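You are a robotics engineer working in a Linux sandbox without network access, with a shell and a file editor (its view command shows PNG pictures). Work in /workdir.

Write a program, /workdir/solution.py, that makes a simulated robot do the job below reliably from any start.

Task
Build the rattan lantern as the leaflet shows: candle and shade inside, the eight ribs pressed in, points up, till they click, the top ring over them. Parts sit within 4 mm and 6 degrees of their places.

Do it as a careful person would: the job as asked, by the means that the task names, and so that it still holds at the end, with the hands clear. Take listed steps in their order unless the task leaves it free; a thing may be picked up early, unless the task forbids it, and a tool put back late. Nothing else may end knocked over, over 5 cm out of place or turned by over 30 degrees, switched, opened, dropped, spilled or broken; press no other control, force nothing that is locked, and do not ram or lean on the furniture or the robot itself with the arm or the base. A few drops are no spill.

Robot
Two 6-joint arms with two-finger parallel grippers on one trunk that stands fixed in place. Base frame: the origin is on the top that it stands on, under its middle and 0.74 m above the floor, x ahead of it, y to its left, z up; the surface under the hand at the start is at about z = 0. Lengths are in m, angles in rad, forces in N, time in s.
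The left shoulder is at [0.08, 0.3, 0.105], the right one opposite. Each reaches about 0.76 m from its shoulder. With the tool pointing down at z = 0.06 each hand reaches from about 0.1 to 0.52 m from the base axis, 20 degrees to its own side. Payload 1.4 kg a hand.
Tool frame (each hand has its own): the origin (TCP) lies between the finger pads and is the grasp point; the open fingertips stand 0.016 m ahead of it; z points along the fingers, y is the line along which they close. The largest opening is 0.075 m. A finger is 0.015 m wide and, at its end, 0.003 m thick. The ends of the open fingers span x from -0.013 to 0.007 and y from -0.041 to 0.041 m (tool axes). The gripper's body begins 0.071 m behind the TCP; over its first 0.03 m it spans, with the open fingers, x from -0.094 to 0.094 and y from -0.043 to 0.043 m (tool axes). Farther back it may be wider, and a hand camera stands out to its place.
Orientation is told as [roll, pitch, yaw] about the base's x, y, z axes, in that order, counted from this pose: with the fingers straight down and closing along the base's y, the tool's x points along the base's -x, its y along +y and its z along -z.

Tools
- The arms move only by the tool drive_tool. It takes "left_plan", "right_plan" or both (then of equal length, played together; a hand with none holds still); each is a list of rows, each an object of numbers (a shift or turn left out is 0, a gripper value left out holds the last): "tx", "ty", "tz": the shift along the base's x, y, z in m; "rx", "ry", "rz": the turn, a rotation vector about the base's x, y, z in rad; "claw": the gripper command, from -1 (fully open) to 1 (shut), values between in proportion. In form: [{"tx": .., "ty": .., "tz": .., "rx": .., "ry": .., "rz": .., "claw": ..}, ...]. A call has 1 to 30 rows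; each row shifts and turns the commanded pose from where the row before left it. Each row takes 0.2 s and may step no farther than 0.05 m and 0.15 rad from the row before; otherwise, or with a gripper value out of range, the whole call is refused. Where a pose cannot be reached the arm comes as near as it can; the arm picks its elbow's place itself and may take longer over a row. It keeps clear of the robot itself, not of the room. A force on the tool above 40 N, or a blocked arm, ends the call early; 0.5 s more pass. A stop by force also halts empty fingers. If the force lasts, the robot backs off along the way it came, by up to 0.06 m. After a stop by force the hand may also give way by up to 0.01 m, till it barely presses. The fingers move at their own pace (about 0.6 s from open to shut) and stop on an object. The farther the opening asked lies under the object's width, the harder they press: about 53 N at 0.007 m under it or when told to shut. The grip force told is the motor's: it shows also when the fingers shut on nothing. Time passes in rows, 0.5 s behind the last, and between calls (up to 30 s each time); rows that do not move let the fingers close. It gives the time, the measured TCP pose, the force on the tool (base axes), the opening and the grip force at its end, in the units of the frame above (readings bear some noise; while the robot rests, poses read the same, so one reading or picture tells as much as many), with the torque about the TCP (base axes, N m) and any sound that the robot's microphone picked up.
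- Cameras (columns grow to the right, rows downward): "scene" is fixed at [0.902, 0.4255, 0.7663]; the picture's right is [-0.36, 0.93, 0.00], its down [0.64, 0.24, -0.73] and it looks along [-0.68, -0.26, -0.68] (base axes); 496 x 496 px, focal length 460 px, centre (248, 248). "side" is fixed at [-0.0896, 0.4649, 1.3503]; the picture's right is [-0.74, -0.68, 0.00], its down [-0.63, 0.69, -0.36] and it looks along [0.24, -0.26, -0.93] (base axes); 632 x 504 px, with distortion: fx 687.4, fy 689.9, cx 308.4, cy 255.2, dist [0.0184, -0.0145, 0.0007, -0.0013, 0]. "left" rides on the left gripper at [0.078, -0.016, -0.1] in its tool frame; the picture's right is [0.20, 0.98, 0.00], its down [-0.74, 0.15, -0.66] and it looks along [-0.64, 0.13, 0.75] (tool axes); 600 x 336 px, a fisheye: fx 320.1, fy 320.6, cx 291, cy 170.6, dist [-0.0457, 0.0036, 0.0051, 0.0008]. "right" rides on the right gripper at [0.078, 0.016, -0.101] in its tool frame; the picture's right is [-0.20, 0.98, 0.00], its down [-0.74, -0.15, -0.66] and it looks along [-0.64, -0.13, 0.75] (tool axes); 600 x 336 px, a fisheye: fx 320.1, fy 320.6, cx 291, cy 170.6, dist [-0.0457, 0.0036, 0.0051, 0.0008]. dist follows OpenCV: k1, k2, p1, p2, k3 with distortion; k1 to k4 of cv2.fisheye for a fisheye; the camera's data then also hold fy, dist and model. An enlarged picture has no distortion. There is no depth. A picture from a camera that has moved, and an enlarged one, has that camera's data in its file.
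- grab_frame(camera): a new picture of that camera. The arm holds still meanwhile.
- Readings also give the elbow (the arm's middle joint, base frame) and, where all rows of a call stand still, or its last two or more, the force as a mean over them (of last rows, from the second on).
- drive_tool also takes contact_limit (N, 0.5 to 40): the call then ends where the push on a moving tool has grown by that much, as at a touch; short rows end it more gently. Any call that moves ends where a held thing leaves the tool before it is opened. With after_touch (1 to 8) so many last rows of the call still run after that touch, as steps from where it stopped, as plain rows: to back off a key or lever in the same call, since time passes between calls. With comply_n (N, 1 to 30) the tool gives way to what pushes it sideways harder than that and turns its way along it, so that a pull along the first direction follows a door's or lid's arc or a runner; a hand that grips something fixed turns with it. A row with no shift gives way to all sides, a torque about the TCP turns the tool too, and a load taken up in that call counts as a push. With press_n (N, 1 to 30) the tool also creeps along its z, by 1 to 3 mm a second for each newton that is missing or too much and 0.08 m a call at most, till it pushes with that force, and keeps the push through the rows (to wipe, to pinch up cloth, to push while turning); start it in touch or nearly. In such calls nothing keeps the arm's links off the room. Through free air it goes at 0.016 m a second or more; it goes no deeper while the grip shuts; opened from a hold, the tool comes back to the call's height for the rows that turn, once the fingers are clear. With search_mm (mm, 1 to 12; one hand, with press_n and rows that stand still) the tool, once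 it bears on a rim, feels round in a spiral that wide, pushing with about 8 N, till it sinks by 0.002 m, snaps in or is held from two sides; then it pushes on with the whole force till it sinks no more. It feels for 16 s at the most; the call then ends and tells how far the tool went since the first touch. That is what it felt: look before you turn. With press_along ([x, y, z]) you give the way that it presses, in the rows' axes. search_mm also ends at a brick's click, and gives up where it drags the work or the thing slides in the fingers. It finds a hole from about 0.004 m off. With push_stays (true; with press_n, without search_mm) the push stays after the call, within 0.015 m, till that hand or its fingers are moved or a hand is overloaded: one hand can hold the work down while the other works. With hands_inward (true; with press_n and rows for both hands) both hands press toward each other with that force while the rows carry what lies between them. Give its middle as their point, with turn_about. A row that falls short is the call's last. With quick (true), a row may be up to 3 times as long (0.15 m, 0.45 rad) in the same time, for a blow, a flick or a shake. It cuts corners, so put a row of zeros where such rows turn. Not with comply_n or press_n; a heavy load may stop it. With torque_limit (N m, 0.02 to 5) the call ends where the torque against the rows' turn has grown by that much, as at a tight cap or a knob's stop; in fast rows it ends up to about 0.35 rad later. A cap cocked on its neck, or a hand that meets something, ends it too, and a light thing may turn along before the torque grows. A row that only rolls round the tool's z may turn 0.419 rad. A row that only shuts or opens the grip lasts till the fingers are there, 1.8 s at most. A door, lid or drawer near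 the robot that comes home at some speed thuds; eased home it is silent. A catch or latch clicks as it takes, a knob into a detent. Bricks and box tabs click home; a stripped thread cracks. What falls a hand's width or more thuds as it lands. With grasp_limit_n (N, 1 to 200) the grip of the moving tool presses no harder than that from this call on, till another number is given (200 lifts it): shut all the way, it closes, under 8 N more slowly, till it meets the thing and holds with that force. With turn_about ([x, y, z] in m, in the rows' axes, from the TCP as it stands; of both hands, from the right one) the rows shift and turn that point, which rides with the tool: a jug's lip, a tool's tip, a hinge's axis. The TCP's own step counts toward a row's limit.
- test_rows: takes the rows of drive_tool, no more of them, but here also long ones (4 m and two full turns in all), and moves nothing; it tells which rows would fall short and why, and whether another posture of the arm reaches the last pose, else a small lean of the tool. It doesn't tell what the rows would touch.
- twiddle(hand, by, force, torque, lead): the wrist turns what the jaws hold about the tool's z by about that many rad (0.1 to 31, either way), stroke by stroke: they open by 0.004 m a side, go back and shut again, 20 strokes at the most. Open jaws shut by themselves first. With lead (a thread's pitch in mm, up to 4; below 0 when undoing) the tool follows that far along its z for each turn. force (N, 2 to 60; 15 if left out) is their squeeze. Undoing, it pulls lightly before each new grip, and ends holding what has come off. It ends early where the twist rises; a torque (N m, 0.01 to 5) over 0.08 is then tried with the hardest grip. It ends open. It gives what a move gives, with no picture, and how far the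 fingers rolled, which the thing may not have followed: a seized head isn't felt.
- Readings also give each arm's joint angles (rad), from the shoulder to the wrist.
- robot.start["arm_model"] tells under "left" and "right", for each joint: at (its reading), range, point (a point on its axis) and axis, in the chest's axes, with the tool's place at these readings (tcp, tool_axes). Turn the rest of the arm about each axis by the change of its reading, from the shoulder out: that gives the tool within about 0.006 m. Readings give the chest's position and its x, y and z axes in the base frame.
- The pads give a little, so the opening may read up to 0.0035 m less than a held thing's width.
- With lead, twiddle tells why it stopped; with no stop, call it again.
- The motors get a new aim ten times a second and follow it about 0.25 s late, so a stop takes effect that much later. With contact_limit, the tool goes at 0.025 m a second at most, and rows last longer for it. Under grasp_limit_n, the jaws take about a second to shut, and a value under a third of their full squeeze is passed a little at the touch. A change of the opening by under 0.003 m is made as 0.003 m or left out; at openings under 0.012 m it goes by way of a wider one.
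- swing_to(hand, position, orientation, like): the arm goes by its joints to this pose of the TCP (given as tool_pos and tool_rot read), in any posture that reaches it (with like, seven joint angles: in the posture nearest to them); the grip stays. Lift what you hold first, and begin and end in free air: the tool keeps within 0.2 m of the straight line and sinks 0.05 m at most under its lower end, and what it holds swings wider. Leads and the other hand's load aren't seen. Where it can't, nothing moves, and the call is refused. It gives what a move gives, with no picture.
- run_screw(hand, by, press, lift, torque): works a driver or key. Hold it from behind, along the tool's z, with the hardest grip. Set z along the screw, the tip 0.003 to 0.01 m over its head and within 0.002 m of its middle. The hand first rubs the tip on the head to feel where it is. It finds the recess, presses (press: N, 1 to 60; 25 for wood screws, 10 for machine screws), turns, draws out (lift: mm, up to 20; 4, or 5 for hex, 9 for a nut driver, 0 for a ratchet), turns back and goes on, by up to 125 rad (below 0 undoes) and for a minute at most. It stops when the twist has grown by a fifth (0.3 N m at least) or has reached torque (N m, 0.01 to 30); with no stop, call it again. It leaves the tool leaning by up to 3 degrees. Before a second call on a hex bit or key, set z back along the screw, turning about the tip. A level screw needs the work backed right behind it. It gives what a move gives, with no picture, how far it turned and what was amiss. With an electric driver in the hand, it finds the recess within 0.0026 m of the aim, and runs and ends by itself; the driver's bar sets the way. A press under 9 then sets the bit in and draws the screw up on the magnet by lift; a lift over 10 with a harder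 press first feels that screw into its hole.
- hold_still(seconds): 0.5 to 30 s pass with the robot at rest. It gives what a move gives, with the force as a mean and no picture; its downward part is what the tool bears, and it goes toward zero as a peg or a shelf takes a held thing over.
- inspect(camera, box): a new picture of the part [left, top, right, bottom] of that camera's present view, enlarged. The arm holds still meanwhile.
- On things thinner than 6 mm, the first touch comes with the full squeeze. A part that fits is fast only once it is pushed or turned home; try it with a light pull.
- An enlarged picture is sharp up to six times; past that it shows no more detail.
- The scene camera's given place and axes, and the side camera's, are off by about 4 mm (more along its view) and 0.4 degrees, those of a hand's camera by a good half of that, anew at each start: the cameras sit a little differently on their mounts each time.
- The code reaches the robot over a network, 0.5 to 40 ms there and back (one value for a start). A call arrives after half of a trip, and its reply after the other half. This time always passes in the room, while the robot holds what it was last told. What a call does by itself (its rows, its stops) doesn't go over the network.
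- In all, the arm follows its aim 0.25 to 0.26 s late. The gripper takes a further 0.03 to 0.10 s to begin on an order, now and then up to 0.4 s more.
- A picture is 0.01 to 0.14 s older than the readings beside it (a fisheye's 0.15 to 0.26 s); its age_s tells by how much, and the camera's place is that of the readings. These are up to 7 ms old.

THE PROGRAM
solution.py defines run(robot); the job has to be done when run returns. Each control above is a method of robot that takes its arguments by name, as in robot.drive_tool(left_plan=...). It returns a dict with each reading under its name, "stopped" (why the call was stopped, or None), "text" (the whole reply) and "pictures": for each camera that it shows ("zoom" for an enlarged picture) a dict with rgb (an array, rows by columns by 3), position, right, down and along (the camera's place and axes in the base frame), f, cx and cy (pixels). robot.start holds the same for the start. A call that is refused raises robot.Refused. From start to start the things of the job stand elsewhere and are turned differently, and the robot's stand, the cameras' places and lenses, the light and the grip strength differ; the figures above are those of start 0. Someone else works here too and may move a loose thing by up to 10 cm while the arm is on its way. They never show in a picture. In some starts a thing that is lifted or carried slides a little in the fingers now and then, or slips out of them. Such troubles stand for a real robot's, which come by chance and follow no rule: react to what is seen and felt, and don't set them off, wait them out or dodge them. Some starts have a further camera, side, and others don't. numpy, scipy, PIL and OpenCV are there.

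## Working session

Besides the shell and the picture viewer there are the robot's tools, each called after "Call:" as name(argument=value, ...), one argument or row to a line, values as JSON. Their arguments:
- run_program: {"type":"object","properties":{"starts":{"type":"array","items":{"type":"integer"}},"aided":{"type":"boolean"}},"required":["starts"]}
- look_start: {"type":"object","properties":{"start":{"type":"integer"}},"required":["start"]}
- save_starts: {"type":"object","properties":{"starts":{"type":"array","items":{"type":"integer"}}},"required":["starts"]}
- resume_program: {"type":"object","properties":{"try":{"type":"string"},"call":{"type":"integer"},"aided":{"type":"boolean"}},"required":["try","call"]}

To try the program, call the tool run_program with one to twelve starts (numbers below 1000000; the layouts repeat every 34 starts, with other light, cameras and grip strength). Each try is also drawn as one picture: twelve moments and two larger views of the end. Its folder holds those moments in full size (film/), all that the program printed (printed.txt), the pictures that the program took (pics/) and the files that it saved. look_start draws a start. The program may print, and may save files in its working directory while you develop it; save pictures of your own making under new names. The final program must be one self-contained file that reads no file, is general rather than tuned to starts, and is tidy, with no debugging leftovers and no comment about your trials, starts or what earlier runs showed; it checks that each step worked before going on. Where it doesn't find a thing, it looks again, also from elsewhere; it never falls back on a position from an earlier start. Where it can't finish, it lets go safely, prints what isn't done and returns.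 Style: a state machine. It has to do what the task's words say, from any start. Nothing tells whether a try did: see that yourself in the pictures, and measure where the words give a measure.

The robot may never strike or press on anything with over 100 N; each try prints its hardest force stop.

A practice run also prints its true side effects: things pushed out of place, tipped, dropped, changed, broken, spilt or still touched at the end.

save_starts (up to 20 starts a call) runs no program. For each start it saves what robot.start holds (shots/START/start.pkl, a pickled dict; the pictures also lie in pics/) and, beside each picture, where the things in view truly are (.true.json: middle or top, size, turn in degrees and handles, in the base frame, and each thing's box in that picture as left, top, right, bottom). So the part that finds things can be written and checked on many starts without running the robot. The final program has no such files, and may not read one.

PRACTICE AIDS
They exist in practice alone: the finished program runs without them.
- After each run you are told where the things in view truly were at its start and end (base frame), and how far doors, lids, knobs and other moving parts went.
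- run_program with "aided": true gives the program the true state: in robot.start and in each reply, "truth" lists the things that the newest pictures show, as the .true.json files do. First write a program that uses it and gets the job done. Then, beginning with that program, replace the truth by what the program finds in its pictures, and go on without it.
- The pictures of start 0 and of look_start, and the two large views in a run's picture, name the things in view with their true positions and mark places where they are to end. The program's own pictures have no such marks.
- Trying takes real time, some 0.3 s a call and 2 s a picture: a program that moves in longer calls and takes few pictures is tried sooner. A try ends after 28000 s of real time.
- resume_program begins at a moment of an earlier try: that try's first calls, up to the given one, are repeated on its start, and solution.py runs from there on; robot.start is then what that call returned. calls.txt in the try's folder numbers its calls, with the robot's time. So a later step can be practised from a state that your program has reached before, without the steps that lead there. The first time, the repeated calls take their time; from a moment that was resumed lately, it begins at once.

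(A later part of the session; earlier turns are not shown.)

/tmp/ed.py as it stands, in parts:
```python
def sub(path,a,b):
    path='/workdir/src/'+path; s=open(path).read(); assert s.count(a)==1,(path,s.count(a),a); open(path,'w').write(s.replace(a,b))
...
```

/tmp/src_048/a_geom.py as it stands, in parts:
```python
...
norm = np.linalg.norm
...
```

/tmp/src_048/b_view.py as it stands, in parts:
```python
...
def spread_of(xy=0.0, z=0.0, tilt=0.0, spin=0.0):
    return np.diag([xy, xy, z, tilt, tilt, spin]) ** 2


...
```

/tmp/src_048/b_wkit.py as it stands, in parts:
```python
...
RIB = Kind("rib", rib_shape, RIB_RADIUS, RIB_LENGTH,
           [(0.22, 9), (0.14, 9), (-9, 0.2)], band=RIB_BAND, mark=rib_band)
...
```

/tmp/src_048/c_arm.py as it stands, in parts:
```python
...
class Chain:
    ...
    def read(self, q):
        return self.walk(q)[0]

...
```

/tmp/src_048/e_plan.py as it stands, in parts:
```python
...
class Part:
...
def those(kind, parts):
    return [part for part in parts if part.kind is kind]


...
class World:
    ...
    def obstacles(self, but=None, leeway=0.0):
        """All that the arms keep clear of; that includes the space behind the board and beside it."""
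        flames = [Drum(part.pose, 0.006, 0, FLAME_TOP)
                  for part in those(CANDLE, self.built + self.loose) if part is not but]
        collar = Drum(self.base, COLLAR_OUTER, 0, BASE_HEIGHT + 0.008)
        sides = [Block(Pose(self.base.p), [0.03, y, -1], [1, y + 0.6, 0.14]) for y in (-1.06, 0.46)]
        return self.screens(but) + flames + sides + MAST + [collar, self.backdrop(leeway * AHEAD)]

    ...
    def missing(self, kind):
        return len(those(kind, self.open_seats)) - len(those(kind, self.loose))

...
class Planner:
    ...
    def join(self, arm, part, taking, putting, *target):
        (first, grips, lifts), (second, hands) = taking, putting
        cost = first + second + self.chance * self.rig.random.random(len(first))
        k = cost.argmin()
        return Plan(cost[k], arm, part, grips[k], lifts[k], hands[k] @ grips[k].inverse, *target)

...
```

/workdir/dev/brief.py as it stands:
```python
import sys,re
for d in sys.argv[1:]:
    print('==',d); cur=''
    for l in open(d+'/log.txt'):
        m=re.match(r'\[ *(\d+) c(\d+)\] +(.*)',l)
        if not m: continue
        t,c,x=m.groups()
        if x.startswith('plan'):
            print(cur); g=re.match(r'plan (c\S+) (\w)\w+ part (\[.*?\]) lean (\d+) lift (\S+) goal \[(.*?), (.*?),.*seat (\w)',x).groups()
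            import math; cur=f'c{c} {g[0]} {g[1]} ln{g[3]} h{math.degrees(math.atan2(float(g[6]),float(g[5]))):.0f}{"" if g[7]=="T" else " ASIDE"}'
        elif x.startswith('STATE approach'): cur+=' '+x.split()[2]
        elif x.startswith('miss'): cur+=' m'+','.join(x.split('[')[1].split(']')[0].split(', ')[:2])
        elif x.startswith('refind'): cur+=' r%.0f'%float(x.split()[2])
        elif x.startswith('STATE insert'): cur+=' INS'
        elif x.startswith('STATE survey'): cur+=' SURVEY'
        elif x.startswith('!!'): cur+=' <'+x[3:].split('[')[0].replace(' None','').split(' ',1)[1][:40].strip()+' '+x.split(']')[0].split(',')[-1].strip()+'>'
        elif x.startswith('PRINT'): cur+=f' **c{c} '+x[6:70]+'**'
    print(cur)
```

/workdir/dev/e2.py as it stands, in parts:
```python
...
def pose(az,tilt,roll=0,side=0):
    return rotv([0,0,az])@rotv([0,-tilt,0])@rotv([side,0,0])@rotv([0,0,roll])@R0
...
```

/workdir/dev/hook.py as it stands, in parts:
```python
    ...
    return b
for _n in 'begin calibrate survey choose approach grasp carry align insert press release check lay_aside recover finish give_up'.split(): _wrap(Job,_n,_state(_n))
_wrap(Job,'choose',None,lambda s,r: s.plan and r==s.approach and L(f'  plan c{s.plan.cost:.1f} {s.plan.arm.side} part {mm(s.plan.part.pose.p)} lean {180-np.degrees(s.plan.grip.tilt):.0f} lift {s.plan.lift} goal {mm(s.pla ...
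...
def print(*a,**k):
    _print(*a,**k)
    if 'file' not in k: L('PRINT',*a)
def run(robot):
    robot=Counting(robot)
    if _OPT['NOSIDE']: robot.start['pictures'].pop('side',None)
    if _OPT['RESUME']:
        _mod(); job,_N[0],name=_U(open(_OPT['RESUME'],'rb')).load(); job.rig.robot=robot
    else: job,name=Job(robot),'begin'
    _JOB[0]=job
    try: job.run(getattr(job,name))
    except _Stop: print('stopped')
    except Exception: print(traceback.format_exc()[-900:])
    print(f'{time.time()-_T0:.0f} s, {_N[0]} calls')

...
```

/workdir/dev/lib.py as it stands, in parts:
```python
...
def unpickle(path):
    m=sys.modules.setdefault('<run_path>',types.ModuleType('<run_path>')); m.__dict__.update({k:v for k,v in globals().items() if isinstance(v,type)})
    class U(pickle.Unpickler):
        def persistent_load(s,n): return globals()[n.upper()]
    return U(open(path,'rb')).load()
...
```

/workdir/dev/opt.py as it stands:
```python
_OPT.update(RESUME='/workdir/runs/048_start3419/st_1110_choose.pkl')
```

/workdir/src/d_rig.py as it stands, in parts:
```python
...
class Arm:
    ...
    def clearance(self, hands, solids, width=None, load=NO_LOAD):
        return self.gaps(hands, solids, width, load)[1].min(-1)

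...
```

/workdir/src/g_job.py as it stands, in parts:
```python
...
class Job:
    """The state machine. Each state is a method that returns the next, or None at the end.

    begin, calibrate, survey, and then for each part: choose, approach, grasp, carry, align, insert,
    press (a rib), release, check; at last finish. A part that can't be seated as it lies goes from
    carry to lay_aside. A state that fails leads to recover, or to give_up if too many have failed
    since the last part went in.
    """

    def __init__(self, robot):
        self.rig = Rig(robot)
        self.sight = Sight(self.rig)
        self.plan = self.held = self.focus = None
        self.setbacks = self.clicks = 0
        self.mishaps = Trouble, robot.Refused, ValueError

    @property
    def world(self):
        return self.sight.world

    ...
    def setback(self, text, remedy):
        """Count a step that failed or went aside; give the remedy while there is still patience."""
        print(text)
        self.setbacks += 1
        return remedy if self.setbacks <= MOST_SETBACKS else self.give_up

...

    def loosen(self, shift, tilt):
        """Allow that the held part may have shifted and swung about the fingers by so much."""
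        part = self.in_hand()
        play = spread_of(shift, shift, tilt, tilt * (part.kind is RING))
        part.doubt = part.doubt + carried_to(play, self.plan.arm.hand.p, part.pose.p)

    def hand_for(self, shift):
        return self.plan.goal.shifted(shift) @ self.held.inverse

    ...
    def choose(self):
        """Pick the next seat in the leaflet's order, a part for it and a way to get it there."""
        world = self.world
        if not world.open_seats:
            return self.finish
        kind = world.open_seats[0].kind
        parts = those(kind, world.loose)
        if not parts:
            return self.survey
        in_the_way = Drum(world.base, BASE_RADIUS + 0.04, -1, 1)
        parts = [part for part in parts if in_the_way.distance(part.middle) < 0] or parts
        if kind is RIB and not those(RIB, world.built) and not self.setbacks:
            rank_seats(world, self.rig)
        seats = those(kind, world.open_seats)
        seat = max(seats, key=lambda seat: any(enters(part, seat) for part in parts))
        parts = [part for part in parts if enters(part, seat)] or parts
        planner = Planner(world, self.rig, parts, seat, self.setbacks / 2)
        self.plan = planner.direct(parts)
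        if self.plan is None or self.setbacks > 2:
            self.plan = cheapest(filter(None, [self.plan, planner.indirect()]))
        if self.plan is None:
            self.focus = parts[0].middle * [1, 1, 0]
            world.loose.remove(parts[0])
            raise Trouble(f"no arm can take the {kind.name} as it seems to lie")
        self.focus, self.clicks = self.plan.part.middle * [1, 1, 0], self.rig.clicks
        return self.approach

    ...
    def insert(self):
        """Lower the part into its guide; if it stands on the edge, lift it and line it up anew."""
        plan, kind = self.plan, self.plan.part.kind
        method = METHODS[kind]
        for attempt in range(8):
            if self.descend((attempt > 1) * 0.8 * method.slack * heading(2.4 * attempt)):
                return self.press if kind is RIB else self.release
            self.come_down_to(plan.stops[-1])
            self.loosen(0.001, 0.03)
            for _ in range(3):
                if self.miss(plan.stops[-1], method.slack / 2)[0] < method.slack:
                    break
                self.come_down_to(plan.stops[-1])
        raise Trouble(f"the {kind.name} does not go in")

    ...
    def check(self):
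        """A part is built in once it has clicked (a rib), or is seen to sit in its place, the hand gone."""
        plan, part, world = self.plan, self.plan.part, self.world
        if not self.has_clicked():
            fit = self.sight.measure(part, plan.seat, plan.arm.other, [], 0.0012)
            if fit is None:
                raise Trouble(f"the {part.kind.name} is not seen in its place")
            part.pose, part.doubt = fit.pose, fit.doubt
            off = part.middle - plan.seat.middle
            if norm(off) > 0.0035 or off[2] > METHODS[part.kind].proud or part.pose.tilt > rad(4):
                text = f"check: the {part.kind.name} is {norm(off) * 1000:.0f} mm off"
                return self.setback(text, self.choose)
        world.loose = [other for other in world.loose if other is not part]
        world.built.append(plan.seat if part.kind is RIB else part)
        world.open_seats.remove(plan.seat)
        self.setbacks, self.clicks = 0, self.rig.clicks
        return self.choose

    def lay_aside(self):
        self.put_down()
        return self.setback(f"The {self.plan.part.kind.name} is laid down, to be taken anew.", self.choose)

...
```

Call:
resume_program(
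  try="048_start3419",
  call=1110,
)

```text
start 3419: the program ran to its end; ended at 1780 s after 384 calls; force stops 0; side effects: none; picture: runs/051_start3419/film.png
truly, at the start (base frame, m): battery candle middle [0.238, 0.347, 0.047], turned -76.0 degrees; woven shade middle [0.244, 0.466, 0.062], turned 71.0 degrees; top ring middle [0.395, 0.295, 0.017], turned -90.0 degrees; cane rib middle [0.285, -0.09, 0.084], turned -90.0 degrees; cane rib middle [0.285, -0.145, 0.084], turned -90.0 degrees; cane rib middle [0.285, -0.2, 0.084], turned -90.0 degrees; cane rib middle [0.281, -0.261, 0.084], turned -87.0 degrees; cane rib middle [0.37, -0.09, 0.084], turned -90.0 degrees; cane rib middle [0.37, -0.145, 0.084], turned -90.0 degrees; cane rib middle [0.37, -0.2, 0.084], turned -90.0 degrees; cane rib middle [0.37, -0.255, 0.084], turned -90.0 degrees; lantern base middle [0.32, 0.1, 0.024], turned -90.0 degrees; lantern work board middle [0.34, 0.1, 0.018], turned -90.0 degrees; leaflet middle [0.604, 0.084, 0.133], turned -92.0 degrees; teal work t-shirt middle [0.466, 0.648, 0.046], its own corners (two of the hem, then the upper outer ends) [[0.509, 0.747, 0.002], [0.49, 0.715, 0.002], [0.426, 0.745, 0.031], [0.44, 0.744, 0.004]], the middle of its top edge [0.445, 0.59, 0.079], 12% lying open
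truly, at the end (base frame, m): battery candle middle [0.322, 0.1, 0.069], turned -167.0 degrees; woven shade middle [0.323, 0.098, 0.084], turned -23.0 degrees; top ring middle [0.322, 0.1, 0.144], turned -135.0 degrees; cane rib middle [0.281, 0.14, 0.092], turned -10.0 degrees; cane rib middle [0.322, 0.043, 0.092], turned 158.0 degrees; cane rib middle [0.379, 0.1, 0.092], turned -17.0 degrees; cane rib middle [0.362, 0.06, 0.092], turned -44.0 degrees; cane rib middle [0.265, 0.099, 0.092], turned -43.0 degrees; cane rib middle [0.362, 0.14, 0.092], turned -54.0 degrees; cane rib middle [0.281, 0.059, 0.092], turned -157.0 degrees; cane rib middle [0.321, 0.157, 0.092], turned 27.0 degrees; teal work t-shirt middle [0.466, 0.648, 0.046], its own corners (two of the hem, then the upper outer ends) [[0.509, 0.747, 0.002], [0.49, 0.715, 0.002], [0.426, 0.745, 0.031], [0.44, 0.744, 0.004]], the middle of its top edge [0.445, 0.59, 0.079], 12% lying open; lantern base middle [0.322, 0.1, 0.024], turned -90.0 degrees; lantern work board middle [0.34, 0.1, 0.018], turned -90.0 degrees
grasp: a move is out of the left arm's reach
grasp: a move is out of the left arm's reach
The rib is laid down, to be taken anew.
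The rib is laid down, to be taken anew.
All parts are in their places; 8 of 8 ribs were heard to click.
963 s, 1494 calls
```

```bash
cd /workdir && grep -n -A12 "STATE press" runs/050_start3429/log.txt | head -16 | cut -c1-200; echo; python dev/brief.py runs/048_start5124 | cut -c1-260; python - <<'EOF'
Ls=open('/workdir/runs/048_start5124/log.txt').read().split('\n')
for i,l in enumerate(Ls):
    if 'STATE press' in l and not any('snap' in x for x in Ls[i:i+3]):
        print('\n'.join(x[:200] for x in Ls[i-14:i+14]))
EOF
```

```text
45:[  46 c827] STATE press rib left w10.6
46-[  50 c835]    !! left snap None [0.9, 0.2, 19.0] 
47-[  52 c837]    !! left pop None [-5.7, 7.0, 10.2] 
48-[  52 c837]    mv l err [1.2, -4.0, 11.8] lag [4.6, -6.3, 8.8, -8.7, 7.1, 4.5] F [-5.7, 7.0, 10.2]  part rtz [8.9, -3.7, 0.7]
49-[  52 c837] STATE release rib left w10.9
50-[  54 c840]    mv l err [1.5, 0.3, -0.8] lag [5.1, -8.2, 7.8, -5.5, 3.6, 7.3] F [-0.6, -0.2, -0.6] 
51-[  56 c843]    tr l True to [250.4, 409.8, 280.0] err [3.4, -0.5, 0.1]
52-[  56 c843] STATE check rib left w3.6
53-[  57 c844]    f23 shape 0.72 ri92/129 eye 5.4 25.2
54-[  57 c844]    f24 rib 0.96 ri47/50 at [313.2, -0.9, 17.5] d [-0.2, 0.3, -0.0] tilt [-0.4, 0.0] sd [1.0, 0.2, 1.3, 3.9]
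55-[  57 c844] STATE choose 
56-[  58 c844]   plan c2.4 right part [20.1, 58.7, 5.6] lean 55 lift 0.12 goal [-40.4, -40.2, 8.5] seat True q [59.0, -16.0, 126.0, 14.0, 97.0, 5.0]
57-[  58 c844] STATE approach rib right w3.3
--
158:[ 129 c943] STATE press rib right w10.6
159-[ 134 c953]    !! right snap None [-3.0, -3.3, 18.7] 

== runs/048_start5124
 SURVEY
c94 c1.0 l ln30 h0 candle r4 r5 r2 r2 <thud 0.7> **c114 DROP candle carry 4 14 [-40.0, 180.0, 102.0]** **c115 carry: dropped** SURVEY
c140 c1.2 l ln30 h0 candle r3 r4 r2 r1 m-1.7,0.6 m-0.8,-0.8 m0.0,0.8 INS
c190 c0.4 l ln30 h0 shade r3 r1 r3 r1 m0.9,0.8 m-1.7,0.1 m0.1,0.2 INS
c239 c1.2 r ln59 h90 rib r5 r2 r2 r1 **c257 DROP rib carry 15 30 [-118.0, -156.0, 125.0]** **c258 carry: dropped** SURVEY
c284 c1.3 r ln59 h90 rib r6 r4 r2 r1 m0.1,-0.9 m-0.4,-0.9 m0.1,2.0 m0.7,0.7 INS m-0.3,0.9 m0.2,-0.9 <snap 16.4>
c356 c1.2 r ln59 h45 rib r5 r3 r0 r1 m-0.8,-0.4 m-1.3,0.1 m0.1,1.2 m-0.1,0.4 INS <snap 16.6>
c416 c1.8 r ln52 h135 rib r5 r1 r2 r1 m1.0,-0.4 m-1.7,0.3 m1.2,0.7 m0.1,-1.0 m-0.6,-1.7 INS m-0.1,2.4 m-0.1,-0.5 m0.6,1.5 m0.5,-0.1 m-1.2,1.1 m0.8,-1.4 m-0.6,-0.7 m0.1,2.1 m-0.1,-1.8 m-0.3,-0.9 <snap 17.8>
c538 c1.2 l ln52 h0 rib r5 r2 r3 r1 <thud -0.3> **c559 DROP rib carry 18 30 [-95.0, -82.0, 223.0]** **c560 carry: dropped** SURVEY
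c590 c1.5 l ln38 h0 rib r7 r8 r2 r4 r3 m1.0,-1.5 m0.1,0.1 INS <snap 12.5>
c639 c1.3 l ln52 h-45 rib r8 r5 r4 r2 **c662 DROP rib carry 21 26 [-285.0, -216.0, 62.0]** **c663 carry: dropped** SURVEY
c693 c1.6 l ln66 h-45 rib r7 r4 r2 r1 m-0.9,-1.3 m-0.1,-0.3 INS m0.3,0.9 m-0.8,-1.7 m-0.1,-0.2 <snap 16.9>
c762 c3.0 l ln55 h-180 rib r12 r3 r2 r1 **c808 carry: the right arm finds no way back** **c808 carry: the right arm finds no way back** **c808 carry: the right arm finds no way back** **c827 The rib is laid down, to be taken anew.**
c827 c4.1 l ln55 h-180 rib r11 r5 r1 r2 m2.1,-1.6 m0.6,0.2 INS m0.2,-0.0 m-1.1,-0.7 m1.0,-0.5 <snap 13.5>
c915 c5.4 r ln80 h-90 rib r4 r5 r2 r2 <thud -1.0> **c948 DROP rib carry 28 30 [23.0, -95.0, 88.0]** **c949 carry: dropped** SURVEY
c975 c5.1 l ln52 h-90 rib r7 r0 r0 <pop 3.0> **c988 grasp: the rib is not where it was seen** SURVEY
c1016 c6.7 r ln130 h-152 ASIDE rib r4 r3 r1 r0 **c1063 The rib is laid down, to be taken anew.**
c1063 c4.6 r ln80 h-90 rib r4 r4 r2 r0 m-0.2,-0.5 m-0.3,0.8 INS m-0.1,0.7 m0.8,-1.0 m0.0,1.0 m-1.1,-1.0 m0.2,-0.2 <snap 15.9>
c1152 c4.2 l ln80 h-135 rib r4 r2 r2 r1 m1.7,-1.3 m1.0,-0.7 m1.3,-1.5 m0.3,0.4 INS <snap 14.7>
c1225 c0.9 l ln30 h-180 ring r2 r2 r2 r1 m0.5,-1.4 m0.2,-1.6 m-0.2,-0.9 INS **c1291 All parts are in their places; 7 of 8 ribs were heard to click.** **c1291 1788 s, 1291 calls**
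```

```bash
cd /workdir && grep -H "of 8 ribs" runs/*/printed.txt | grep -v "8 of 8" | cut -c1-140; grep -l "8 of 8" runs/*/printed.txt | wc -l; grep -c "pop" runs/0[34]*/log.txt | grep -v ":0"
```

```text
runs/038_start1111/printed.txt:All parts are in their places; 7 of 8 ribs were heard to click.
runs/048_start5124/printed.txt:All parts are in their places; 7 of 8 ribs were heard to click.
runs/050_start3429/printed.txt:All parts are in their places; 7 of 8 ribs were heard to click.
91
runs/038_start1111/log.txt:2
runs/048_start5100/log.txt:2
runs/048_start5124/log.txt:1
```

```bash
cd /workdir && python dev/brief.py runs/038_start1111 | cut -c1-330; grep -n -B6 -A6 "pop" runs/038_start1111/log.txt | cut -c1-190; grep -n -B8 -A4 " pop" runs/048_start5100/log.txt | cut -c1-190
```

```text
== runs/038_start1111
 SURVEY
c60 c1.1 l ln30 h0 candle r3 r1 r1 r1 m-1.7,0.3 m-1.2,0.3 INS
c90 c0.4 l ln30 h0 shade r3 r0 r2 r1 m0.3,-1.2 m-0.1,-0.5 m-0.5,-0.0 INS
c126 c1.2 r ln59 h90 rib r2 r7 r1 r1 r2 m1.1,-2.8 m-0.5,-1.1 m-0.6,0.3 INS <snap 15.5>
c158 c1.1 r ln59 h45 rib r4 r3 r3 r1 m-1.9,-0.3 m0.4,0.3 m0.4,0.5 INS <snap 14.7>
c189 c1.8 l ln45 h135 rib r4 r1 r1 r2 m0.8,-1.1 m0.9,-0.2 m-0.8,-0.4 INS m0.7,-1.0 m-0.6,1.7 <snap 19.1>
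c231 c1.1 l ln52 h-0 rib r5 r4 r1 r0 m0.5,0.3 m0.6,1.3 m0.2,-0.1 m-1.2,-1.0 m0.7,-0.9 INS <snap 14.4>
c274 c1.1 l ln52 h-45 rib r8 r1 r2 r2 m0.9,-0.8 m-0.2,0.6 INS <snap 15.4>
c306 c2.1 l ln45 h180 rib r6 r4 r2 r1 m1.0,-1.6 m0.8,0.5 INS <snap 14.6>
c337 c1.7 l ln59 h-90 rib r6 r2 r3 r1 m1.0,-1.6 m1.0,-0.3 INS <snap 16.8>
c369 c4.5 r ln65 h-92 ASIDE rib r16 **c372 approach: the right arm did not arrive** **c378 recover: the right arm did not arrive** SURVEY
c392 c7.8 l ln115 h122 ASIDE rib **c394 approach: the rib is not where it was seen** SURVEY
c411 c2.1 r ln55 h-135 rib r3 r4 r1 r1 **c432 align: the rib in the hand is not made out** m-1.0,0.3 m-0.7,0.6 m0.3,-0.1 m0.4,-0.2 m0.0,-0.1 m-0.0,-0.8 INS m-0.2,-0.6 m-1.1,1.7 m1.3,0.5 **c501 insert: the rib in the hand is not made out** m0.7,0.4 m-1.3,0.4 m0.4,0.5 INS m-0.3,0.3 **c532 insert: the rib in the hand is not made ou
c538 c5.3 r ln55 h-135 rib r14 r7 r3 r2 r0 m-0.1,-0.3 m-0.2,-0.0 m-0.0,0.6 m-0.4,0.4 INS m0.5,-0.2 m-0.2,-0.5 m0.8,0.9 <snap 16.3>
c607 c0.9 l ln30 h0 ring r11 r2 r1 r1 m4.1,-1.9 m2.9,-1.7 m0.5,-0.5 m-0.3,-1.2 m0.3,-0.3 INS **c666 check: the ring is not seen in its place** SURVEY
c679 c1.4 l ln40 h-180 ring r17 r0 r2 r1 <pop, pop, pop, pop 0.9> <snap, snap, snap -2.7> m2.0,-2.4 m1.8,-2.2 m1.0,-1.0 m-1.0,-0.4 INS <pop -0.9> <snap -0.7> **c743 All parts are in their places; 7 of 8 ribs were heard to click.** **c743 979 s, 743 calls**
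1048-[ 916 c686]    f458 ring 0.53 le80/152 at [305.5, 144.7, 135.2] d [1.5, 1.3, 0.2] tilt [-0.3, 0.2] sd [0.4, 0.4, 0.4, 2.2]
1049-[ 916 c686]   refind False 1.8
1050-[ 917 c687]    mv l err [-0.9, -1.6, 0.7] lag [7.7, -14.8, 11.6, 2.7, 7.9, 4.1] F [0.0, -0.2, 0.2] 
1051-[ 918 c688]    f459 ring 0.50 le63/126 at [306.2, 145.0, 135.2] d [0.8, 0.4, -0.1] tilt [-0.6, 0.2] sd [0.5, 0.4, 0.4, 2.9]
1052-[ 918 c688]    f460 ring 0.50 le61/123 at [306.4, 145.1, 135.3] d [1.0, 0.5, 0.0] tilt [-0.7, 0.2] sd [0.5, 0.4, 0.4, 3.2]
1053-[ 918 c688]   refind False 0.9
1054:[ 920 c689]    !! left pop, pop, pop, pop None [-1.9, 1.8, 0.9] 
1055-[ 922 c690]    !! left snap, snap, snap None [0.3, 0.7, -2.7] 
1056-[ 922 c690]    mv l err [-2.6, 0.1, -0.9] lag [3.8, -12.9, 9.7, -1.7, 7.6, -0.8] F [0.3, 0.7, -2.7] 
1057-[ 922 c690] STATE carry ring left w37.8
1058-[ 923 c691]    tr l True to [291.4, 103.0, 206.2] err [0.8, -3.4, 0.7]
1059-[ 927 c692]    tr r True to [456.1, 20.6, 322.0] err [-0.8, -0.3, 0.4]
1060-[ 927 c692] STATE align ring left w37.8
--
1097-[ 956 c716]    mv l err [0.7, 0.0, 0.4] lag [-1.2, -16.9, 15.0, -8.3, 6.4, -4.0] F [0.2, -0.6, -0.7] 
1098-[ 956 c717]    mv l err [-0.0, -0.6, 0.5] lag [-3.3, -16.2, 14.7, -6.5, 4.1, -5.1] F [0.7, -0.3, -1.2] 
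1099-[ 957 c718]    mv l err [0.2, -0.2, 0.6] lag [-4.4, -15.2, 14.5, -5.1, 2.1, -6.0] F [0.0, 0.2, -0.7] 
1100-[ 957 c719]    mv l err [-0.2, 0.0, 0.2] lag [-4.3, -20.1, 21.0, -12.7, 2.2, -7.9] F [-0.3, 0.3, 0.0] 
1101-[ 958 c720]    mv l err [0.3, 0.3, -0.0] lag [-3.5, -19.6, 20.4, -12.1, 1.7, -8.8] F [0.2, -1.1, -0.8] 
1102-[ 958 c721]    mv l err [0.3, 0.2, -0.1] lag [-1.4, -18.8, 19.1, -10.5, 4.2, -7.6] F [0.0, -0.2, -1.9] 
1103:[ 959 c722]    !! left pop None [1.1, -1.7, -0.9] 
1104-[ 959 c722]    mv l err [-0.5, -0.6, -0.4] lag [-2.3, -20.4, 19.9, -11.7, 5.8, -8.2] F [1.1, -1.7, -0.9] 
1105-[ 960 c723]    !! left snap None [-0.2, -1.4, -0.7] 
1106-[ 960 c723]    mv l err [-0.4, 0.6, -0.8] lag [-0.4, -19.0, 17.3, -11.5, 8.8, -7.6] F [-0.2, -1.4, -0.7] 
1107-[ 961 c724]    mv l err [-1.0, -0.9, -0.2] lag [-3.1, -19.3, 17.4, -12.2, 9.4, -7.9] F [0.0, 0.4, -1.1] 
1108-[ 962 c725]    mv l err [-0.0, -0.3, 0.9] lag [-3.1, -21.5, 22.0, -16.0, 10.5, -7.2] F [0.1, -0.1, -1.2] 
1109-[ 963 c726]    mv l err [-0.1, -0.4, -0.4] lag [-3.6, -23.2, 22.9, -16.8, 11.3, -6.9] F [0.6, -0.4, -0.7] 
794-[1224 c752]    rightness 0.18 own 0.25
795-[1224 c752]   refind False 1.9
796-[1224 c752] STATE grasp rib left w32.3
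797-[1225 c754]    mv l err [-0.4, -0.5, 0.4] lag [-5.2, 9.9, -0.1, -5.2, -3.4, -7.5] F [0.0, 0.2, 0.4] 
798-[1226 c755]    f320 rib 0.95 le37/39 at [126.4, 59.0, 3.2] d [1.3, -0.3, 1.0] tilt [38.7, 41.6] sd [1.3, 0.8, 1.9, 54.3]
799-[1226 c755]    f321 rib 0.95 le37/39 at [126.8, 58.8, 2.7] d [1.7, -0.5, 0.5] tilt [38.7, 41.6] sd [1.8, 1.3, 3.0, 60.3]
800-[1227 c755]    rightness 0.18 own 0.25
801-[1227 c755]   refind False 1.5
802:[1227 c757]    !! left pop None [-0.4, 1.6, 0.7] 
803-[1227 c757]    mv l err [-1.6, 0.3, -0.1] lag [-5.2, 9.9, -0.1, -5.2, -3.4, -7.5] F [-0.4, 1.6, 0.7] 
804-[1228 c759]    !! left snap None [-4.6, 3.1, 4.4] 
805-[1228 c759]    mv l err [-1.8, 0.2, 0.5] lag [-5.2, 9.9, -0.1, -5.2, -3.4, -7.5] F [-4.6, 3.1, 4.4] 
806:[1229 c761]    !! left pop None [-0.9, 1.7, 3.7] 
807-[1229 c761]    mv l err [-1.7, -0.9, 1.4] lag [-5.2, 9.9, -0.1, -5.2, -3.4, -7.5] F [-0.9, 1.7, 3.7] 
808-[1230 c763]    !! left snap None [-3.5, 6.7, 8.7] 
809-[1230 c763]    mv l err [-2.3, -1.2, 2.9] lag [-5.2, 9.9, -0.1, -5.2, -3.4, -7.5] F [-3.5, 6.7, 8.7] 
810-[1231 c764]    f322 rib 0.90 le37/41 at [126.1, 57.9, 4.4] d [-0.3, -1.1, 1.2] tilt [38.7, 41.7] sd [1.3, 0.8, 1.9, 54.8]
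```

```bash
cd /workdir && grep -n -B42 -A6 " pop" runs/048_start5124/log.txt | cut -c1-220; grep -l " pop" runs/*/log.txt
```

```text
946-[1459 c942]    mv r err [-0.7, 0.1, 0.7] lag [1.0, -3.1, 3.0, -0.8, 2.2, -4.9] F [-0.8, 0.0, 0.5] 
947-[1460 c943]    f373 rib 0.88 ri36/41 at [297.4, -0.4, 16.2] d [-1.4, 0.1, 1.4] tilt [-57.3, 1.3] sd [0.9, 0.5, 1.9, 81.2]
948-[1460 c943]    f374 rib 0.85 ri35/41 at [297.1, -0.3, 15.6] d [-1.7, 0.2, 0.8] tilt [-57.3, 1.2] sd [1.2, 0.6, 3.0, 86.2]
949-[1460 c943]    rightness 0.13 own 0.25
950-[1460 c943]   refind False 2.0
951-[1462 c946]    mv r err [1.4, -1.0, 0.1] lag [5.0, -2.1, 2.3, -2.3, 3.1, 1.0] F [0.5, -0.1, -1.1] 
952-[1462 c946] STATE carry rib right w10.6
953-[1468 c948]    !! right thud None [-1.1, -0.6, -1.0] 
954-[1468 c948] PRINT DROP rib carry 28 30 [23.0, -95.0, 88.0]
955-[1468 c949] PRINT carry: dropped
956-[1468 c949] STATE recover rib right w0.0
957-[1470 c952]    tr l True to [250.5, 410.0, 280.0] err [1.6, -1.9, 0.4]
958-[1472 c955]    tr r True to [250.5, -410.0, 280.0] err [1.6, 0.0, -1.0]
959-[1472 c955] STATE survey rib right w4.0
960-[1474 c957]    tr l True to [253.8, 48.6, 365.0] err [-0.5, 0.9, -1.1]
961-[1478 c960]    tr l True to [424.3, 157.9, 263.0] err [0.9, -1.3, 0.1]
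962-[1481 c963]    tr l True to [147.9, 105.1, 232.4] err [0.9, -0.0, -1.2]
963-[1484 c966]    tr l True to [250.5, 410.0, 280.0] err [-0.6, -2.2, -1.9]
964-[1486 c968]    tr r True to [295.9, -117.7, 258.5] err [-0.3, 1.2, -0.6]
965-[1489 c971]    tr r True to [250.5, -410.0, 280.0] err [-0.5, -0.5, -1.1]
966-[1494 c975]    f375 shape 0.73 si172/219 si163/219 sc124/147 le115/177 ri109/176 at [323.6, 147.9, 8.9] d [-0.1, -0.2, -0.1] tilt [-0.1, 0.0] sd [0.1, 0.2, 0.1, 1.5]
967-[1494 c975]   base now [323.7, 148.1, 9.0]
968-[1495 c975]    f376 ring 0.61 si112/186 sc109/178 le111/175 le69/121 at [397.8, 342.1, 8.6] d [0.4, -0.7, -0.2] tilt [0.4, 0.2] sd [0.3, 0.4, 0.4, 3.8]
969-[1495 c975]    f377 rib 0.62 le54/82 si28/70 ri49/58 le16/28 at [40.6, -64.2, 2.7] d [-0.2, 1.9, -1.0] tilt [42.7, 38.1] sd [0.6, 1.0, 0.8, 56.1]
970-[1497 c975]    cand rib [(0.22, [347, 57, -2], 16), (0.14, [372, 81, 10], 11), (0.1, [378, 99, -3], 3), (0.08, [337, 56, 1], 2), (0.07, [314, 76, 9], 10), (0.07, [343, 87, 16], 1), (0.07, [365, 76, 2], 2), (0.07, [29
971-[1497 c975]    f378 rib 0.77 le29/36 le21/34 ri18/21 le12/13 si3/4 at [338.9, 55.5, 6.0] d [-7.6, -1.1, 8.2] tilt [5.2, 19.9] sd [1.7, 1.1, 1.5, 7.2]
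972-[1497 c975] STATE choose 
973-[1498 c975]   plan c5.1 left part [338.9, 55.5, 6.0] lean 52 lift 0.12 goal [0.1, -57.0, 8.5] seat True q [26.0, -15.0, 122.0, 31.0, 57.0, -31.0]
974-[1498 c975] STATE approach rib left w3.3
975-[1501 c977]    tr l True to [407.5, 186.0, 212.9] err [-1.4, -0.0, -1.4]
976-[1502 c978]    f379 rib 0.80 le55/69 at [332.3, 53.2, 4.6] d [-6.7, -2.3, -1.4] tilt [6.5, 18.2] sd [0.6, 0.9, 2.4, 4.2]
977-[1503 c978]    f380 rib 0.78 le53/69 at [331.9, 53.2, 3.5] d [-7.0, -2.3, -2.5] tilt [6.6, 17.8] sd [0.6, 1.0, 2.3, 8.2]
978-[1503 c978]   refind True 6.7
979-[1505 c981]    tr l True to [300.3, 82.4, 192.1] err [0.2, -1.3, -1.2]
980-[1506 c982]    f381 rib 0.33 le10/10 at [332.3, 53.2, 4.5] d [0.1, 0.0, -0.1] tilt [6.2, 18.6] sd [1.8, 1.6, 3.1, 7.6]
981-[1506 c982]    f382 rib 0.30 le9/10 at [332.8, 53.0, 4.7] d [0.5, -0.2, 0.1] tilt [5.9, 18.7] sd [6.8, 5.0, 3.2, 24.1]
982-[1506 c982]   refind False 0.0
983-[1506 c982] STATE grasp rib left w32.3
984-[1507 c984]    mv l err [0.8, -1.6, 0.9] lag [-1.3, -0.8, 1.9, 2.2, -1.0, -6.1] F [-0.1, 0.7, 1.1] 
985-[1508 c985]    f383 rib 0.37 le11/15 at [333.5, 52.1, 4.8] d [1.2, -1.1, 0.2] tilt [6.0, 18.7] sd [1.8, 1.6, 3.1, 7.4]
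986-[1508 c985]    f384 rib 0.50 le15/16 at [339.4, 55.7, 4.6] d [7.2, 2.5, 0.0] tilt [5.5, 18.9] sd [3.1, 2.8, 3.2, 24.1]
987-[1508 c985]   refind False 0.0
988:[1510 c987]    !! left pop None [0.9, -2.3, 3.0] 
989-[1510 c987]    mv l err [6.2, -6.9, 4.0] lag [-1.3, -0.8, 1.9, 2.2, -1.0, -6.1] F [0.9, -2.3, 3.0] 
990-[1511 c988]    f385 rib 0.07 le2/7 at [329.2, 56.5, 3.8] d [-3.0, 3.4, -0.8] tilt [6.6, 18.2] sd [1.7, 1.7, 3.1, 9.0]
991-[1511 c988]    f386 rib 0.27 le13/51 at [356.9, 63.1, 6.9] d [24.6, 10.0, 2.3] tilt [10.5, 14.6] sd [1.8, 1.2, 1.0, 23.8]
992-[1511 c988] PRINT grasp: the rib is not where it was seen
993-[1511 c988] STATE recover rib left w32.3
994-[1513 c991]    mv l err [-0.3, -0.5, -1.4] lag [-2.9, -5.1, 4.1, -2.4, -2.0, -10.5] F [0.2, 0.1, -0.5] 
runs/018_start9/log.txt
runs/019_start46/log.txt
runs/024_start34/log.txt
runs/028_start97/log.txt
runs/038_start1111/log.txt
runs/048_start5100/log.txt
runs/048_start5124/log.txt
runs/050_start3429/log.txt
```

```bash
cd /workdir && cat > /tmp/clr.py <<'EOF'
exec(open('/workdir/dev/lib.py').read())
out=[]
for f in sorted(glob.glob('/workdir/runs/04[0-8]_*/st_*_insert.pkl')):
    try: job,n,name=unpickle(f)
    except Exception as e: continue
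    if job.plan.part.kind is RIB:
        out.append(float(job.plan.arm.clearance(job.hand_for(0),job.world.obstacles())))
a=np.array(out)*1e3; print(len(a),np.percentile(a,[0,1,5,10,25,50,75]),np.sort(a)[:15])
EOF
python /tmp/clr.py; sed -n 1,60p src/b_wkit.py
```

```text
257 [-2.91  2.23  4.31  5.48  8.09 10.29 11.85] [-2.91  1.24  2.12  2.32  2.4   2.78  2.91  2.93  3.27  3.52  3.57  4.01  4.08  4.37  4.45]
# ---------------------------------------------------------------- the kit
# A part's pose is the middle of its underside, with z along its axis.

BOARD = 0.009
BASE_RADIUS, BASE_HEIGHT, BASE_HOLE, HOLE_DEPTH = 0.074, 0.0215, 0.00625, 0.013
COLLAR_INNER, COLLAR_OUTER, COLLAR_HEIGHT = 0.0239, 0.0384, 0.0057
HOLES = 0.057 * heading(np.arange(8) * np.pi / 4)
CANDLE_RADIUS, CANDLE_HEIGHT, FLAME_TOP = 0.023, 0.058, 0.075
SHADE_RIM, SHADE_WIRE, SHADE_HEIGHT = 0.043, 0.0025, 0.105
RIB_RADIUS, RIB_LENGTH, RIB_SHOULDER, RIB_POINT = 0.00585, 0.149, 0.14, 0.0027
RIB_BAND = (0.0295, 0.0437)
RING_RADIUS, RING_BORE, RING_HEIGHT, RING_HOLE = 0.074, 0.036, 0.016, 0.0067


def base_shape(pose, eye):
    top, rim = BASE_HEIGHT, BASE_HEIGHT + COLLAR_HEIGHT
    return [*(circle(pose @ Pose(hole), BASE_HOLE, top, 16, LIGHT, 1, 0.0002) for hole in HOLES),
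            arc(pose, COLLAR_OUTER, rim, 48, eye, False, RED, -1),
            arc(pose, COLLAR_INNER, rim, 32, eye, True, RED, 1),
            arc(pose, BASE_RADIUS - 0.0002, top - 0.0007, 64, eye, False, WARM, -1),
            arc(pose, BASE_RADIUS, 0.0006, 48, eye, True, WARM, -1, 0.0005)]


def flame(pose, eye):
    body = Drum(pose, CANDLE_RADIUS, 0, CANDLE_HEIGHT)
    edges = flanks(pose, (0.0034, 0.001), (FLAME_TOP - 0.009, FLAME_TOP - 0.002), 5, eye, WHITE, 1)
    return [edge.only(~body.hides(edge.points, eye)) for edge in edges]


def candle_shape(pose, eye):
    """As the light and the shadows fall, any of its faces may be lighter or darker than the next."""
    bevel, above = 0.0015, pose.local(eye)[2] - CANDLE_HEIGHT
    rim = CANDLE_RADIUS - bevel, CANDLE_HEIGHT - bevel
    edges = [padded(end(pose, *rim, 36, eye, 1, WHITE, 0), bevel, eye),
             end(pose, CANDLE_RADIUS - 0.0003, 0, 24, eye, -1, WHITE, 0),
             *flanks(pose, CANDLE_RADIUS, (0.004, CANDLE_HEIGHT - 0.006), 10, eye, WHITE, 0),
             *flame(pose, eye)]
    if above > 0:
        edges.append(collar(pose, CANDLE_RADIUS - 0.0005, CANDLE_HEIGHT - 0.0005, 36, eye, True, -1,
                            LIGHT, 0, 0.0007))
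    return edges


def shade_shape(pose, eye):
    """Its rims are lighter than what is round them, unless it lies and they are in shadow."""
    rims, look = [], (LIGHT, 0 if pose.tilt > 1 else -1)
    for way, height in (-1, SHADE_WIRE), (1, SHADE_HEIGHT - SHADE_WIRE):
        if way * (pose.local(eye)[2] - height) > 0:
            outer = circle(pose, SHADE_RIM, height, 40, *look)
            rims += outer, Edge(outer.points, outer.along, -outer.outward, *look)
        else:
            rims.append(end(pose, SHADE_RIM, height, 40, eye, way, *look, 0.0008))
    weave = SHADE_RIM + SHADE_WIRE - 0.0003, (0.01, SHADE_HEIGHT - 0.01)
    return [*(padded(rim, SHADE_WIRE, eye) for rim in rims),
            *flanks(pose, *weave, 14, eye, WARM, -1, 0.0006)]


def rib_band(pose, eye):
    return [collar(pose, RIB_RADIUS, RIB_BAND[0], 16, eye, True, 1, PALE, 1, 0.0005),
            collar(pose, RIB_RADIUS + 0.0003, RIB_BAND[1], 16, eye, True, 1, PALE, -1, 0.0005)]
```

```bash
cd /workdir && python - <<'EOF'
exec(open('/tmp/ed.py').read())
sub('g_job.py','''    carry to lay_aside. A state that fails leads to recover, or to give_up if too many have failed
    since the last part went in.
''','''    carry to lay_aside; a missing click leads from choose to reopen. A state that fails leads to
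    recover, or to give_up if too many have failed since the last part went in.
''')
sub('g_job.py','''        self.setbacks = self.clicks = 0
        self.mishaps''','''        self.setbacks = self.clicks = 0
        self.reopened = []
        self.mishaps''')
sub('g_job.py','''    def loosen(self, shift, tilt):''','''    def doubtful_rib(self):
        """While a click is missing, the rib next to the focus of those that weren't pressed again yet."""
        ribs = those(RIB, self.world.built)
        untried = [rib for rib in ribs if rib not in self.reopened and self.rig.clicks < len(ribs)]
        return min(untried, key=lambda rib: norm(rib.pose.p - self.focus), default=None)

    def loosen(self, shift, tilt):''')
sub('g_job.py','''            return self.finish
        kind = ''','''            return self.finish
        if self.doubtful_rib():
            return self.reopen
        kind = ''')
sub('g_job.py','''        """Lower the part into its guide; if it stands on the edge, lift it and line it up anew."""
''','''        """Lower the part into its guide; if it stands on the edge, lift it and line it up anew.

        A rib that has swung in the fingers till the hand would bear on the lantern is left unpressed,
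        to be gripped anew.
        """
''')
sub('g_job.py','''                return self.press if kind is RIB else self.release
''','''                clear = plan.arm.clearance(self.hand_for(0), self.world.obstacles()) > 0
                return self.press if kind is RIB and clear else self.release
''')
sub('g_job.py','''        self.setbacks, self.clicks = 0, self.rig.clicks
        return self.choose
''','''        self.setbacks, self.clicks, self.focus = 0, self.rig.clicks, plan.seat.pose.p * [1, 1, 0]
        return self.choose

    def reopen(self):
        """Take a rib that may be out of its click for loose, so that it is pressed again."""
        seat, world = self.doubtful_rib(), self.world
        self.reopened.append(seat)
        world.built.remove(seat)
        world.open_seats.insert(0, seat)
        world.loose.append(Part(RIB, seat.pose, spread_of(0.001, 0.001, 0.02)))
        return self.setback("A rib's click is missing.", self.choose)
''')
s=open('dev/hook.py').read()
s=s.replace("check lay_aside recover","check reopen lay_aside recover").replace("job.rig.robot=robot\n","job.rig.robot=robot; job.__dict__.setdefault('reopened',[])\n")
open('dev/hook.py','w').write(s)
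EOF
grep -n "reopen" dev/hook.py | cut -c1-80; awk 'length>109' src/*.py; ls runs/048_start5124/*.pkl | sort -t_ -k3 -n | tail -16
echo "_OPT.update(RESUME='/workdir/runs/048_start3429/st_782_insert.pkl',STOP=lambda s,n: n=='choose' and len(s.world.built)==9 and s.rig.clicks==7)" > dev/opt.py; ./build.sh dev/hook.py
```

```text
62:for _n in 'begin calibrate survey choose approach grasp carry align insert pr
89:        _mod(); job,_N[0],name=_U(open(_OPT['RESUME'],'rb')).load(); job.rig.
runs/048_start5124/st_996_survey.pkl
runs/048_start5124/st_1016_choose.pkl
runs/048_start5124/st_1044_carry.pkl
runs/048_start5124/st_1063_choose.pkl
runs/048_start5124/st_1088_carry.pkl
runs/048_start5124/st_1092_align.pkl
runs/048_start5124/st_1100_insert.pkl
runs/048_start5124/st_1152_choose.pkl
runs/048_start5124/st_1187_carry.pkl
runs/048_start5124/st_1191_align.pkl
runs/048_start5124/st_1208_insert.pkl
runs/048_start5124/st_1225_choose.pkl
runs/048_start5124/st_1244_carry.pkl
runs/048_start5124/st_1250_align.pkl
runs/048_start5124/st_1266_insert.pkl
runs/048_start5124/st_1287_choose.pkl
```

Call:
resume_program(
  try="048_start3429",
  call=782,
)

```text
start 3429: the program ran to its end; ended at 976 s after 41 calls; force stops 0; side effects: none; picture: runs/052_start3429/film.png
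truly, at the start (base frame, m): battery candle middle [0.165, 0.227, 0.042], turned -140.0 degrees; woven shade middle [0.207, 0.362, 0.062], turned -121.0 degrees; top ring middle [0.394, 0.29, 0.017], turned -178.0 degrees; cane rib middle [0.285, -0.14, 0.084], turned -90.0 degrees; cane rib middle [0.285, -0.195, 0.084], turned -90.0 degrees; cane rib middle [0.279, -0.257, 0.083], turned -34.0 degrees; cane rib middle [0.292, -0.312, 0.083], turned -102.0 degrees; cane rib middle [0.37, -0.14, 0.084], turned -90.0 degrees; cane rib middle [0.37, -0.195, 0.084], turned -90.0 degrees; cane rib middle [0.37, -0.25, 0.084], turned -90.0 degrees; cane rib middle [0.37, -0.305, 0.084], turned -90.0 degrees; lantern base middle [0.32, 0.05, 0.024], turned -90.0 degrees; teal work t-shirt middle [0.466, 0.598, 0.046], its own corners (two of the hem, then the upper outer ends) [[0.509, 0.697, 0.002], [0.49, 0.665, 0.002], [0.426, 0.695, 0.031], [0.44, 0.694, 0.004]], the middle of its top edge [0.445, 0.54, 0.079], 12% lying open; lantern work board middle [0.34, 0.05, 0.018], turned -90.0 degrees; leaflet middle [0.603, -0.007, 0.133], turned -92.0 degrees
truly, at the end (base frame, m): battery candle middle [0.321, 0.049, 0.069], turned -72.0 degrees; woven shade middle [0.322, 0.049, 0.084], turned 149.0 degrees; top ring middle [0.394, 0.29, 0.017], turned -178.0 degrees; cane rib middle [0.378, 0.05, 0.092], turned -177.0 degrees; cane rib middle [0.28, 0.088, 0.092], turned -53.0 degrees; cane rib middle [0.322, -0.008, 0.092], turned -25.0 degrees; cane rib middle [0.264, 0.048, 0.092], turned -63.0 degrees; cane rib middle [0.362, 0.01, 0.092], turned -77.0 degrees; cane rib middle [0.36, 0.09, 0.092], turned -60.0 degrees; cane rib middle [0.32, 0.106, 0.092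], turned -9.0 degrees; cane rib middle [0.077, -0.001, 0.006], turned -139.0 degrees; lantern base middle [0.321, 0.049, 0.024], turned -89.0 degrees; lantern work board middle [0.34, 0.05, 0.018], turned -90.0 degrees; leaflet middle [0.603, -0.007, 0.133], turned -92.0 degrees
stopped
32 s, 823 calls
```

```bash
cd /workdir && echo "_OPT.update(RESUME='/workdir/runs/048_start5124/st_996_survey.pkl')" > dev/opt.py; ls runs/048_start5124/*.pkl | sort -t_ -k3 -n | tail -19 | head -4
```

```text
runs/048_start5124/st_946_carry.pkl
runs/048_start5124/st_955_survey.pkl
runs/048_start5124/st_975_choose.pkl
runs/048_start5124/st_996_survey.pkl
```

Call:
resume_program(
  try="048_start5124",
  call=996,
)

```text
start 5124: the program ran to its end; ended at 1486 s after 345 calls; force stops 0; side effects: none; picture: runs/053_start5124/film.png
truly, at the start (base frame, m): battery candle middle [0.242, 0.373, 0.047], turned -61.0 degrees; woven shade middle [0.303, 0.509, 0.062], turned 8.0 degrees; top ring middle [0.395, 0.345, 0.017], turned -90.0 degrees; cane rib middle [0.285, -0.04, 0.084], turned -90.0 degrees; cane rib middle [0.285, -0.095, 0.084], turned -90.0 degrees; cane rib middle [0.285, -0.15, 0.084], turned -90.0 degrees; cane rib middle [0.285, -0.205, 0.084], turned -90.0 degrees; cane rib middle [0.37, -0.04, 0.084], turned -90.0 degrees; cane rib middle [0.37, -0.095, 0.084], turned -90.0 degrees; cane rib middle [0.37, -0.15, 0.084], turned -90.0 degrees; cane rib middle [0.37, -0.205, 0.084], turned -90.0 degrees; lantern base middle [0.32, 0.15, 0.024], turned -90.0 degrees; leaflet middle [0.611, 0.203, 0.133], turned -87.0 degrees; lantern work board middle [0.34, 0.15, 0.018], turned -90.0 degrees; teal work t-shirt middle [0.466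, 0.698, 0.046], its own corners (two of the hem, then the upper outer ends) [[0.509, 0.797, 0.002], [0.49, 0.765, 0.002], [0.426, 0.795, 0.031], [0.44, 0.794, 0.004]], the middle of its top edge [0.445, 0.64, 0.079], 12% lying open
truly, at the end (base frame, m): battery candle middle [0.323, 0.15, 0.069], turned -135.0 degrees; woven shade middle [0.322, 0.152, 0.084], turned -44.0 degrees; top ring middle [0.323, 0.151, 0.144], turned -89.0 degrees; cane rib middle [0.323, 0.093, 0.092], turned -135.0 degrees; cane rib middle [0.379, 0.151, 0.092], turned -28.0 degrees; cane rib middle [0.283, 0.109, 0.092], turned -65.0 degrees; cane rib middle [0.363, 0.111, 0.092], turned -38.0 degrees; cane rib middle [0.281, 0.189, 0.092], turned -21.0 degrees; cane rib middle [0.362, 0.191, 0.092], turned -71.0 degrees; cane rib middle [0.321, 0.207, 0.092], turned -19.0 degrees; cane rib middle [0.265, 0.149, 0.092], turned -19.0 degrees; lantern base middle [0.322, 0.15, 0.024], turned -89.0 degrees; lantern work board middle [0.34, 0.15, 0.018], turned -90.0 degrees; teal work t-shirt middle [0.466, 0.698, 0.046], its own corners (two of the hem, then the upper outer ends) [[0.509, 0.797, 0.002], [0.49, 0.765, 0.002], [0.426, 0.795, 0.031], [0.44, 0.794, 0.004]], the middle of its top edge [0.445, 0.64, 0.079], 12% lying open
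A rib's click is missing.
The rib is laid down, to be taken anew.
All parts are in their places; 8 of 8 ribs were heard to click.
816 s, 1341 calls
```

```bash
cd /workdir && python dev/brief.py runs/053_start5124 | cut -c1-300
```

```text
== runs/053_start5124
 SURVEY **c1016 A rib's click is missing.**
c1016 c7.3 l ln59 h-45 rib r2 r4 r3 r1 m0.2,-1.5 m1.0,-0.9 m-0.6,-1.1 m0.4,-1.1 m-0.0,-0.7 INS <snap 17.8>
c1075 c6.7 r ln130 h-88 ASIDE rib r4 r2 r2 r1 **c1125 The rib is laid down, to be taken anew.**
c1125 c3.2 r ln55 h-90 rib r5 r5 r1 r0 m1.3,-2.4 m1.0,-0.2 m-0.5,-0.3 m-0.2,1.6 INS <snap 17.3>
c1196 c4.2 l ln80 h-135 rib r4 r2 r3 r2 m1.6,-2.4 m1.7,-2.1 m1.1,-1.5 m0.2,-0.3 INS <snap 15.3>
c1265 c0.9 l ln30 h-180 ring r1 r2 r4 r2 m0.5,-4.6 m-0.7,-3.8 m-0.4,-1.6 m0.4,-0.3 m0.3,1.2 INS **c1341 All parts are in their places; 8 of 8 ribs were heard to click.** **c1341 816 s, 1341 calls**
```

```bash
cd /workdir && python - <<'EOF'
exec(open('/tmp/ed.py').read())
sub('g_job.py','''        self.reopened.append(seat)
''','''        self.reopened.append(seat)
        self.setbacks = 0
''')
EOF
cat > dev/skip.py <<'EOF'

# ===== skipped presses and a false missing click
_R3=np.random.default_rng(int(time.time()*1e6)%2**32+os.getpid()); _FAKE=[_R3.random()<_OPT['FAKE']]
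_ins=Job.insert
def insert(s):
    nxt=_ins(s)
    if nxt==s.press and _R3.random()<_OPT['SKIP']: print('SKIP'); return s.release
    return nxt
Job.insert=insert
_ch=Job.choose
def choose(s):
    if _FAKE[0] and len(those(RIB,s.world.built))==8:
        _FAKE[0]=False; s.rig.clicks-=1; s.clicks-=1; print('FAKE')
    return _ch(s)
Job.choose=choose
EOF
echo "_OPT.update(SKIP=0.5,FAKE=0.4)" > dev/opt.py; ./build.sh dev/hook.py dev/skip.py
```

```text
(no output)
```

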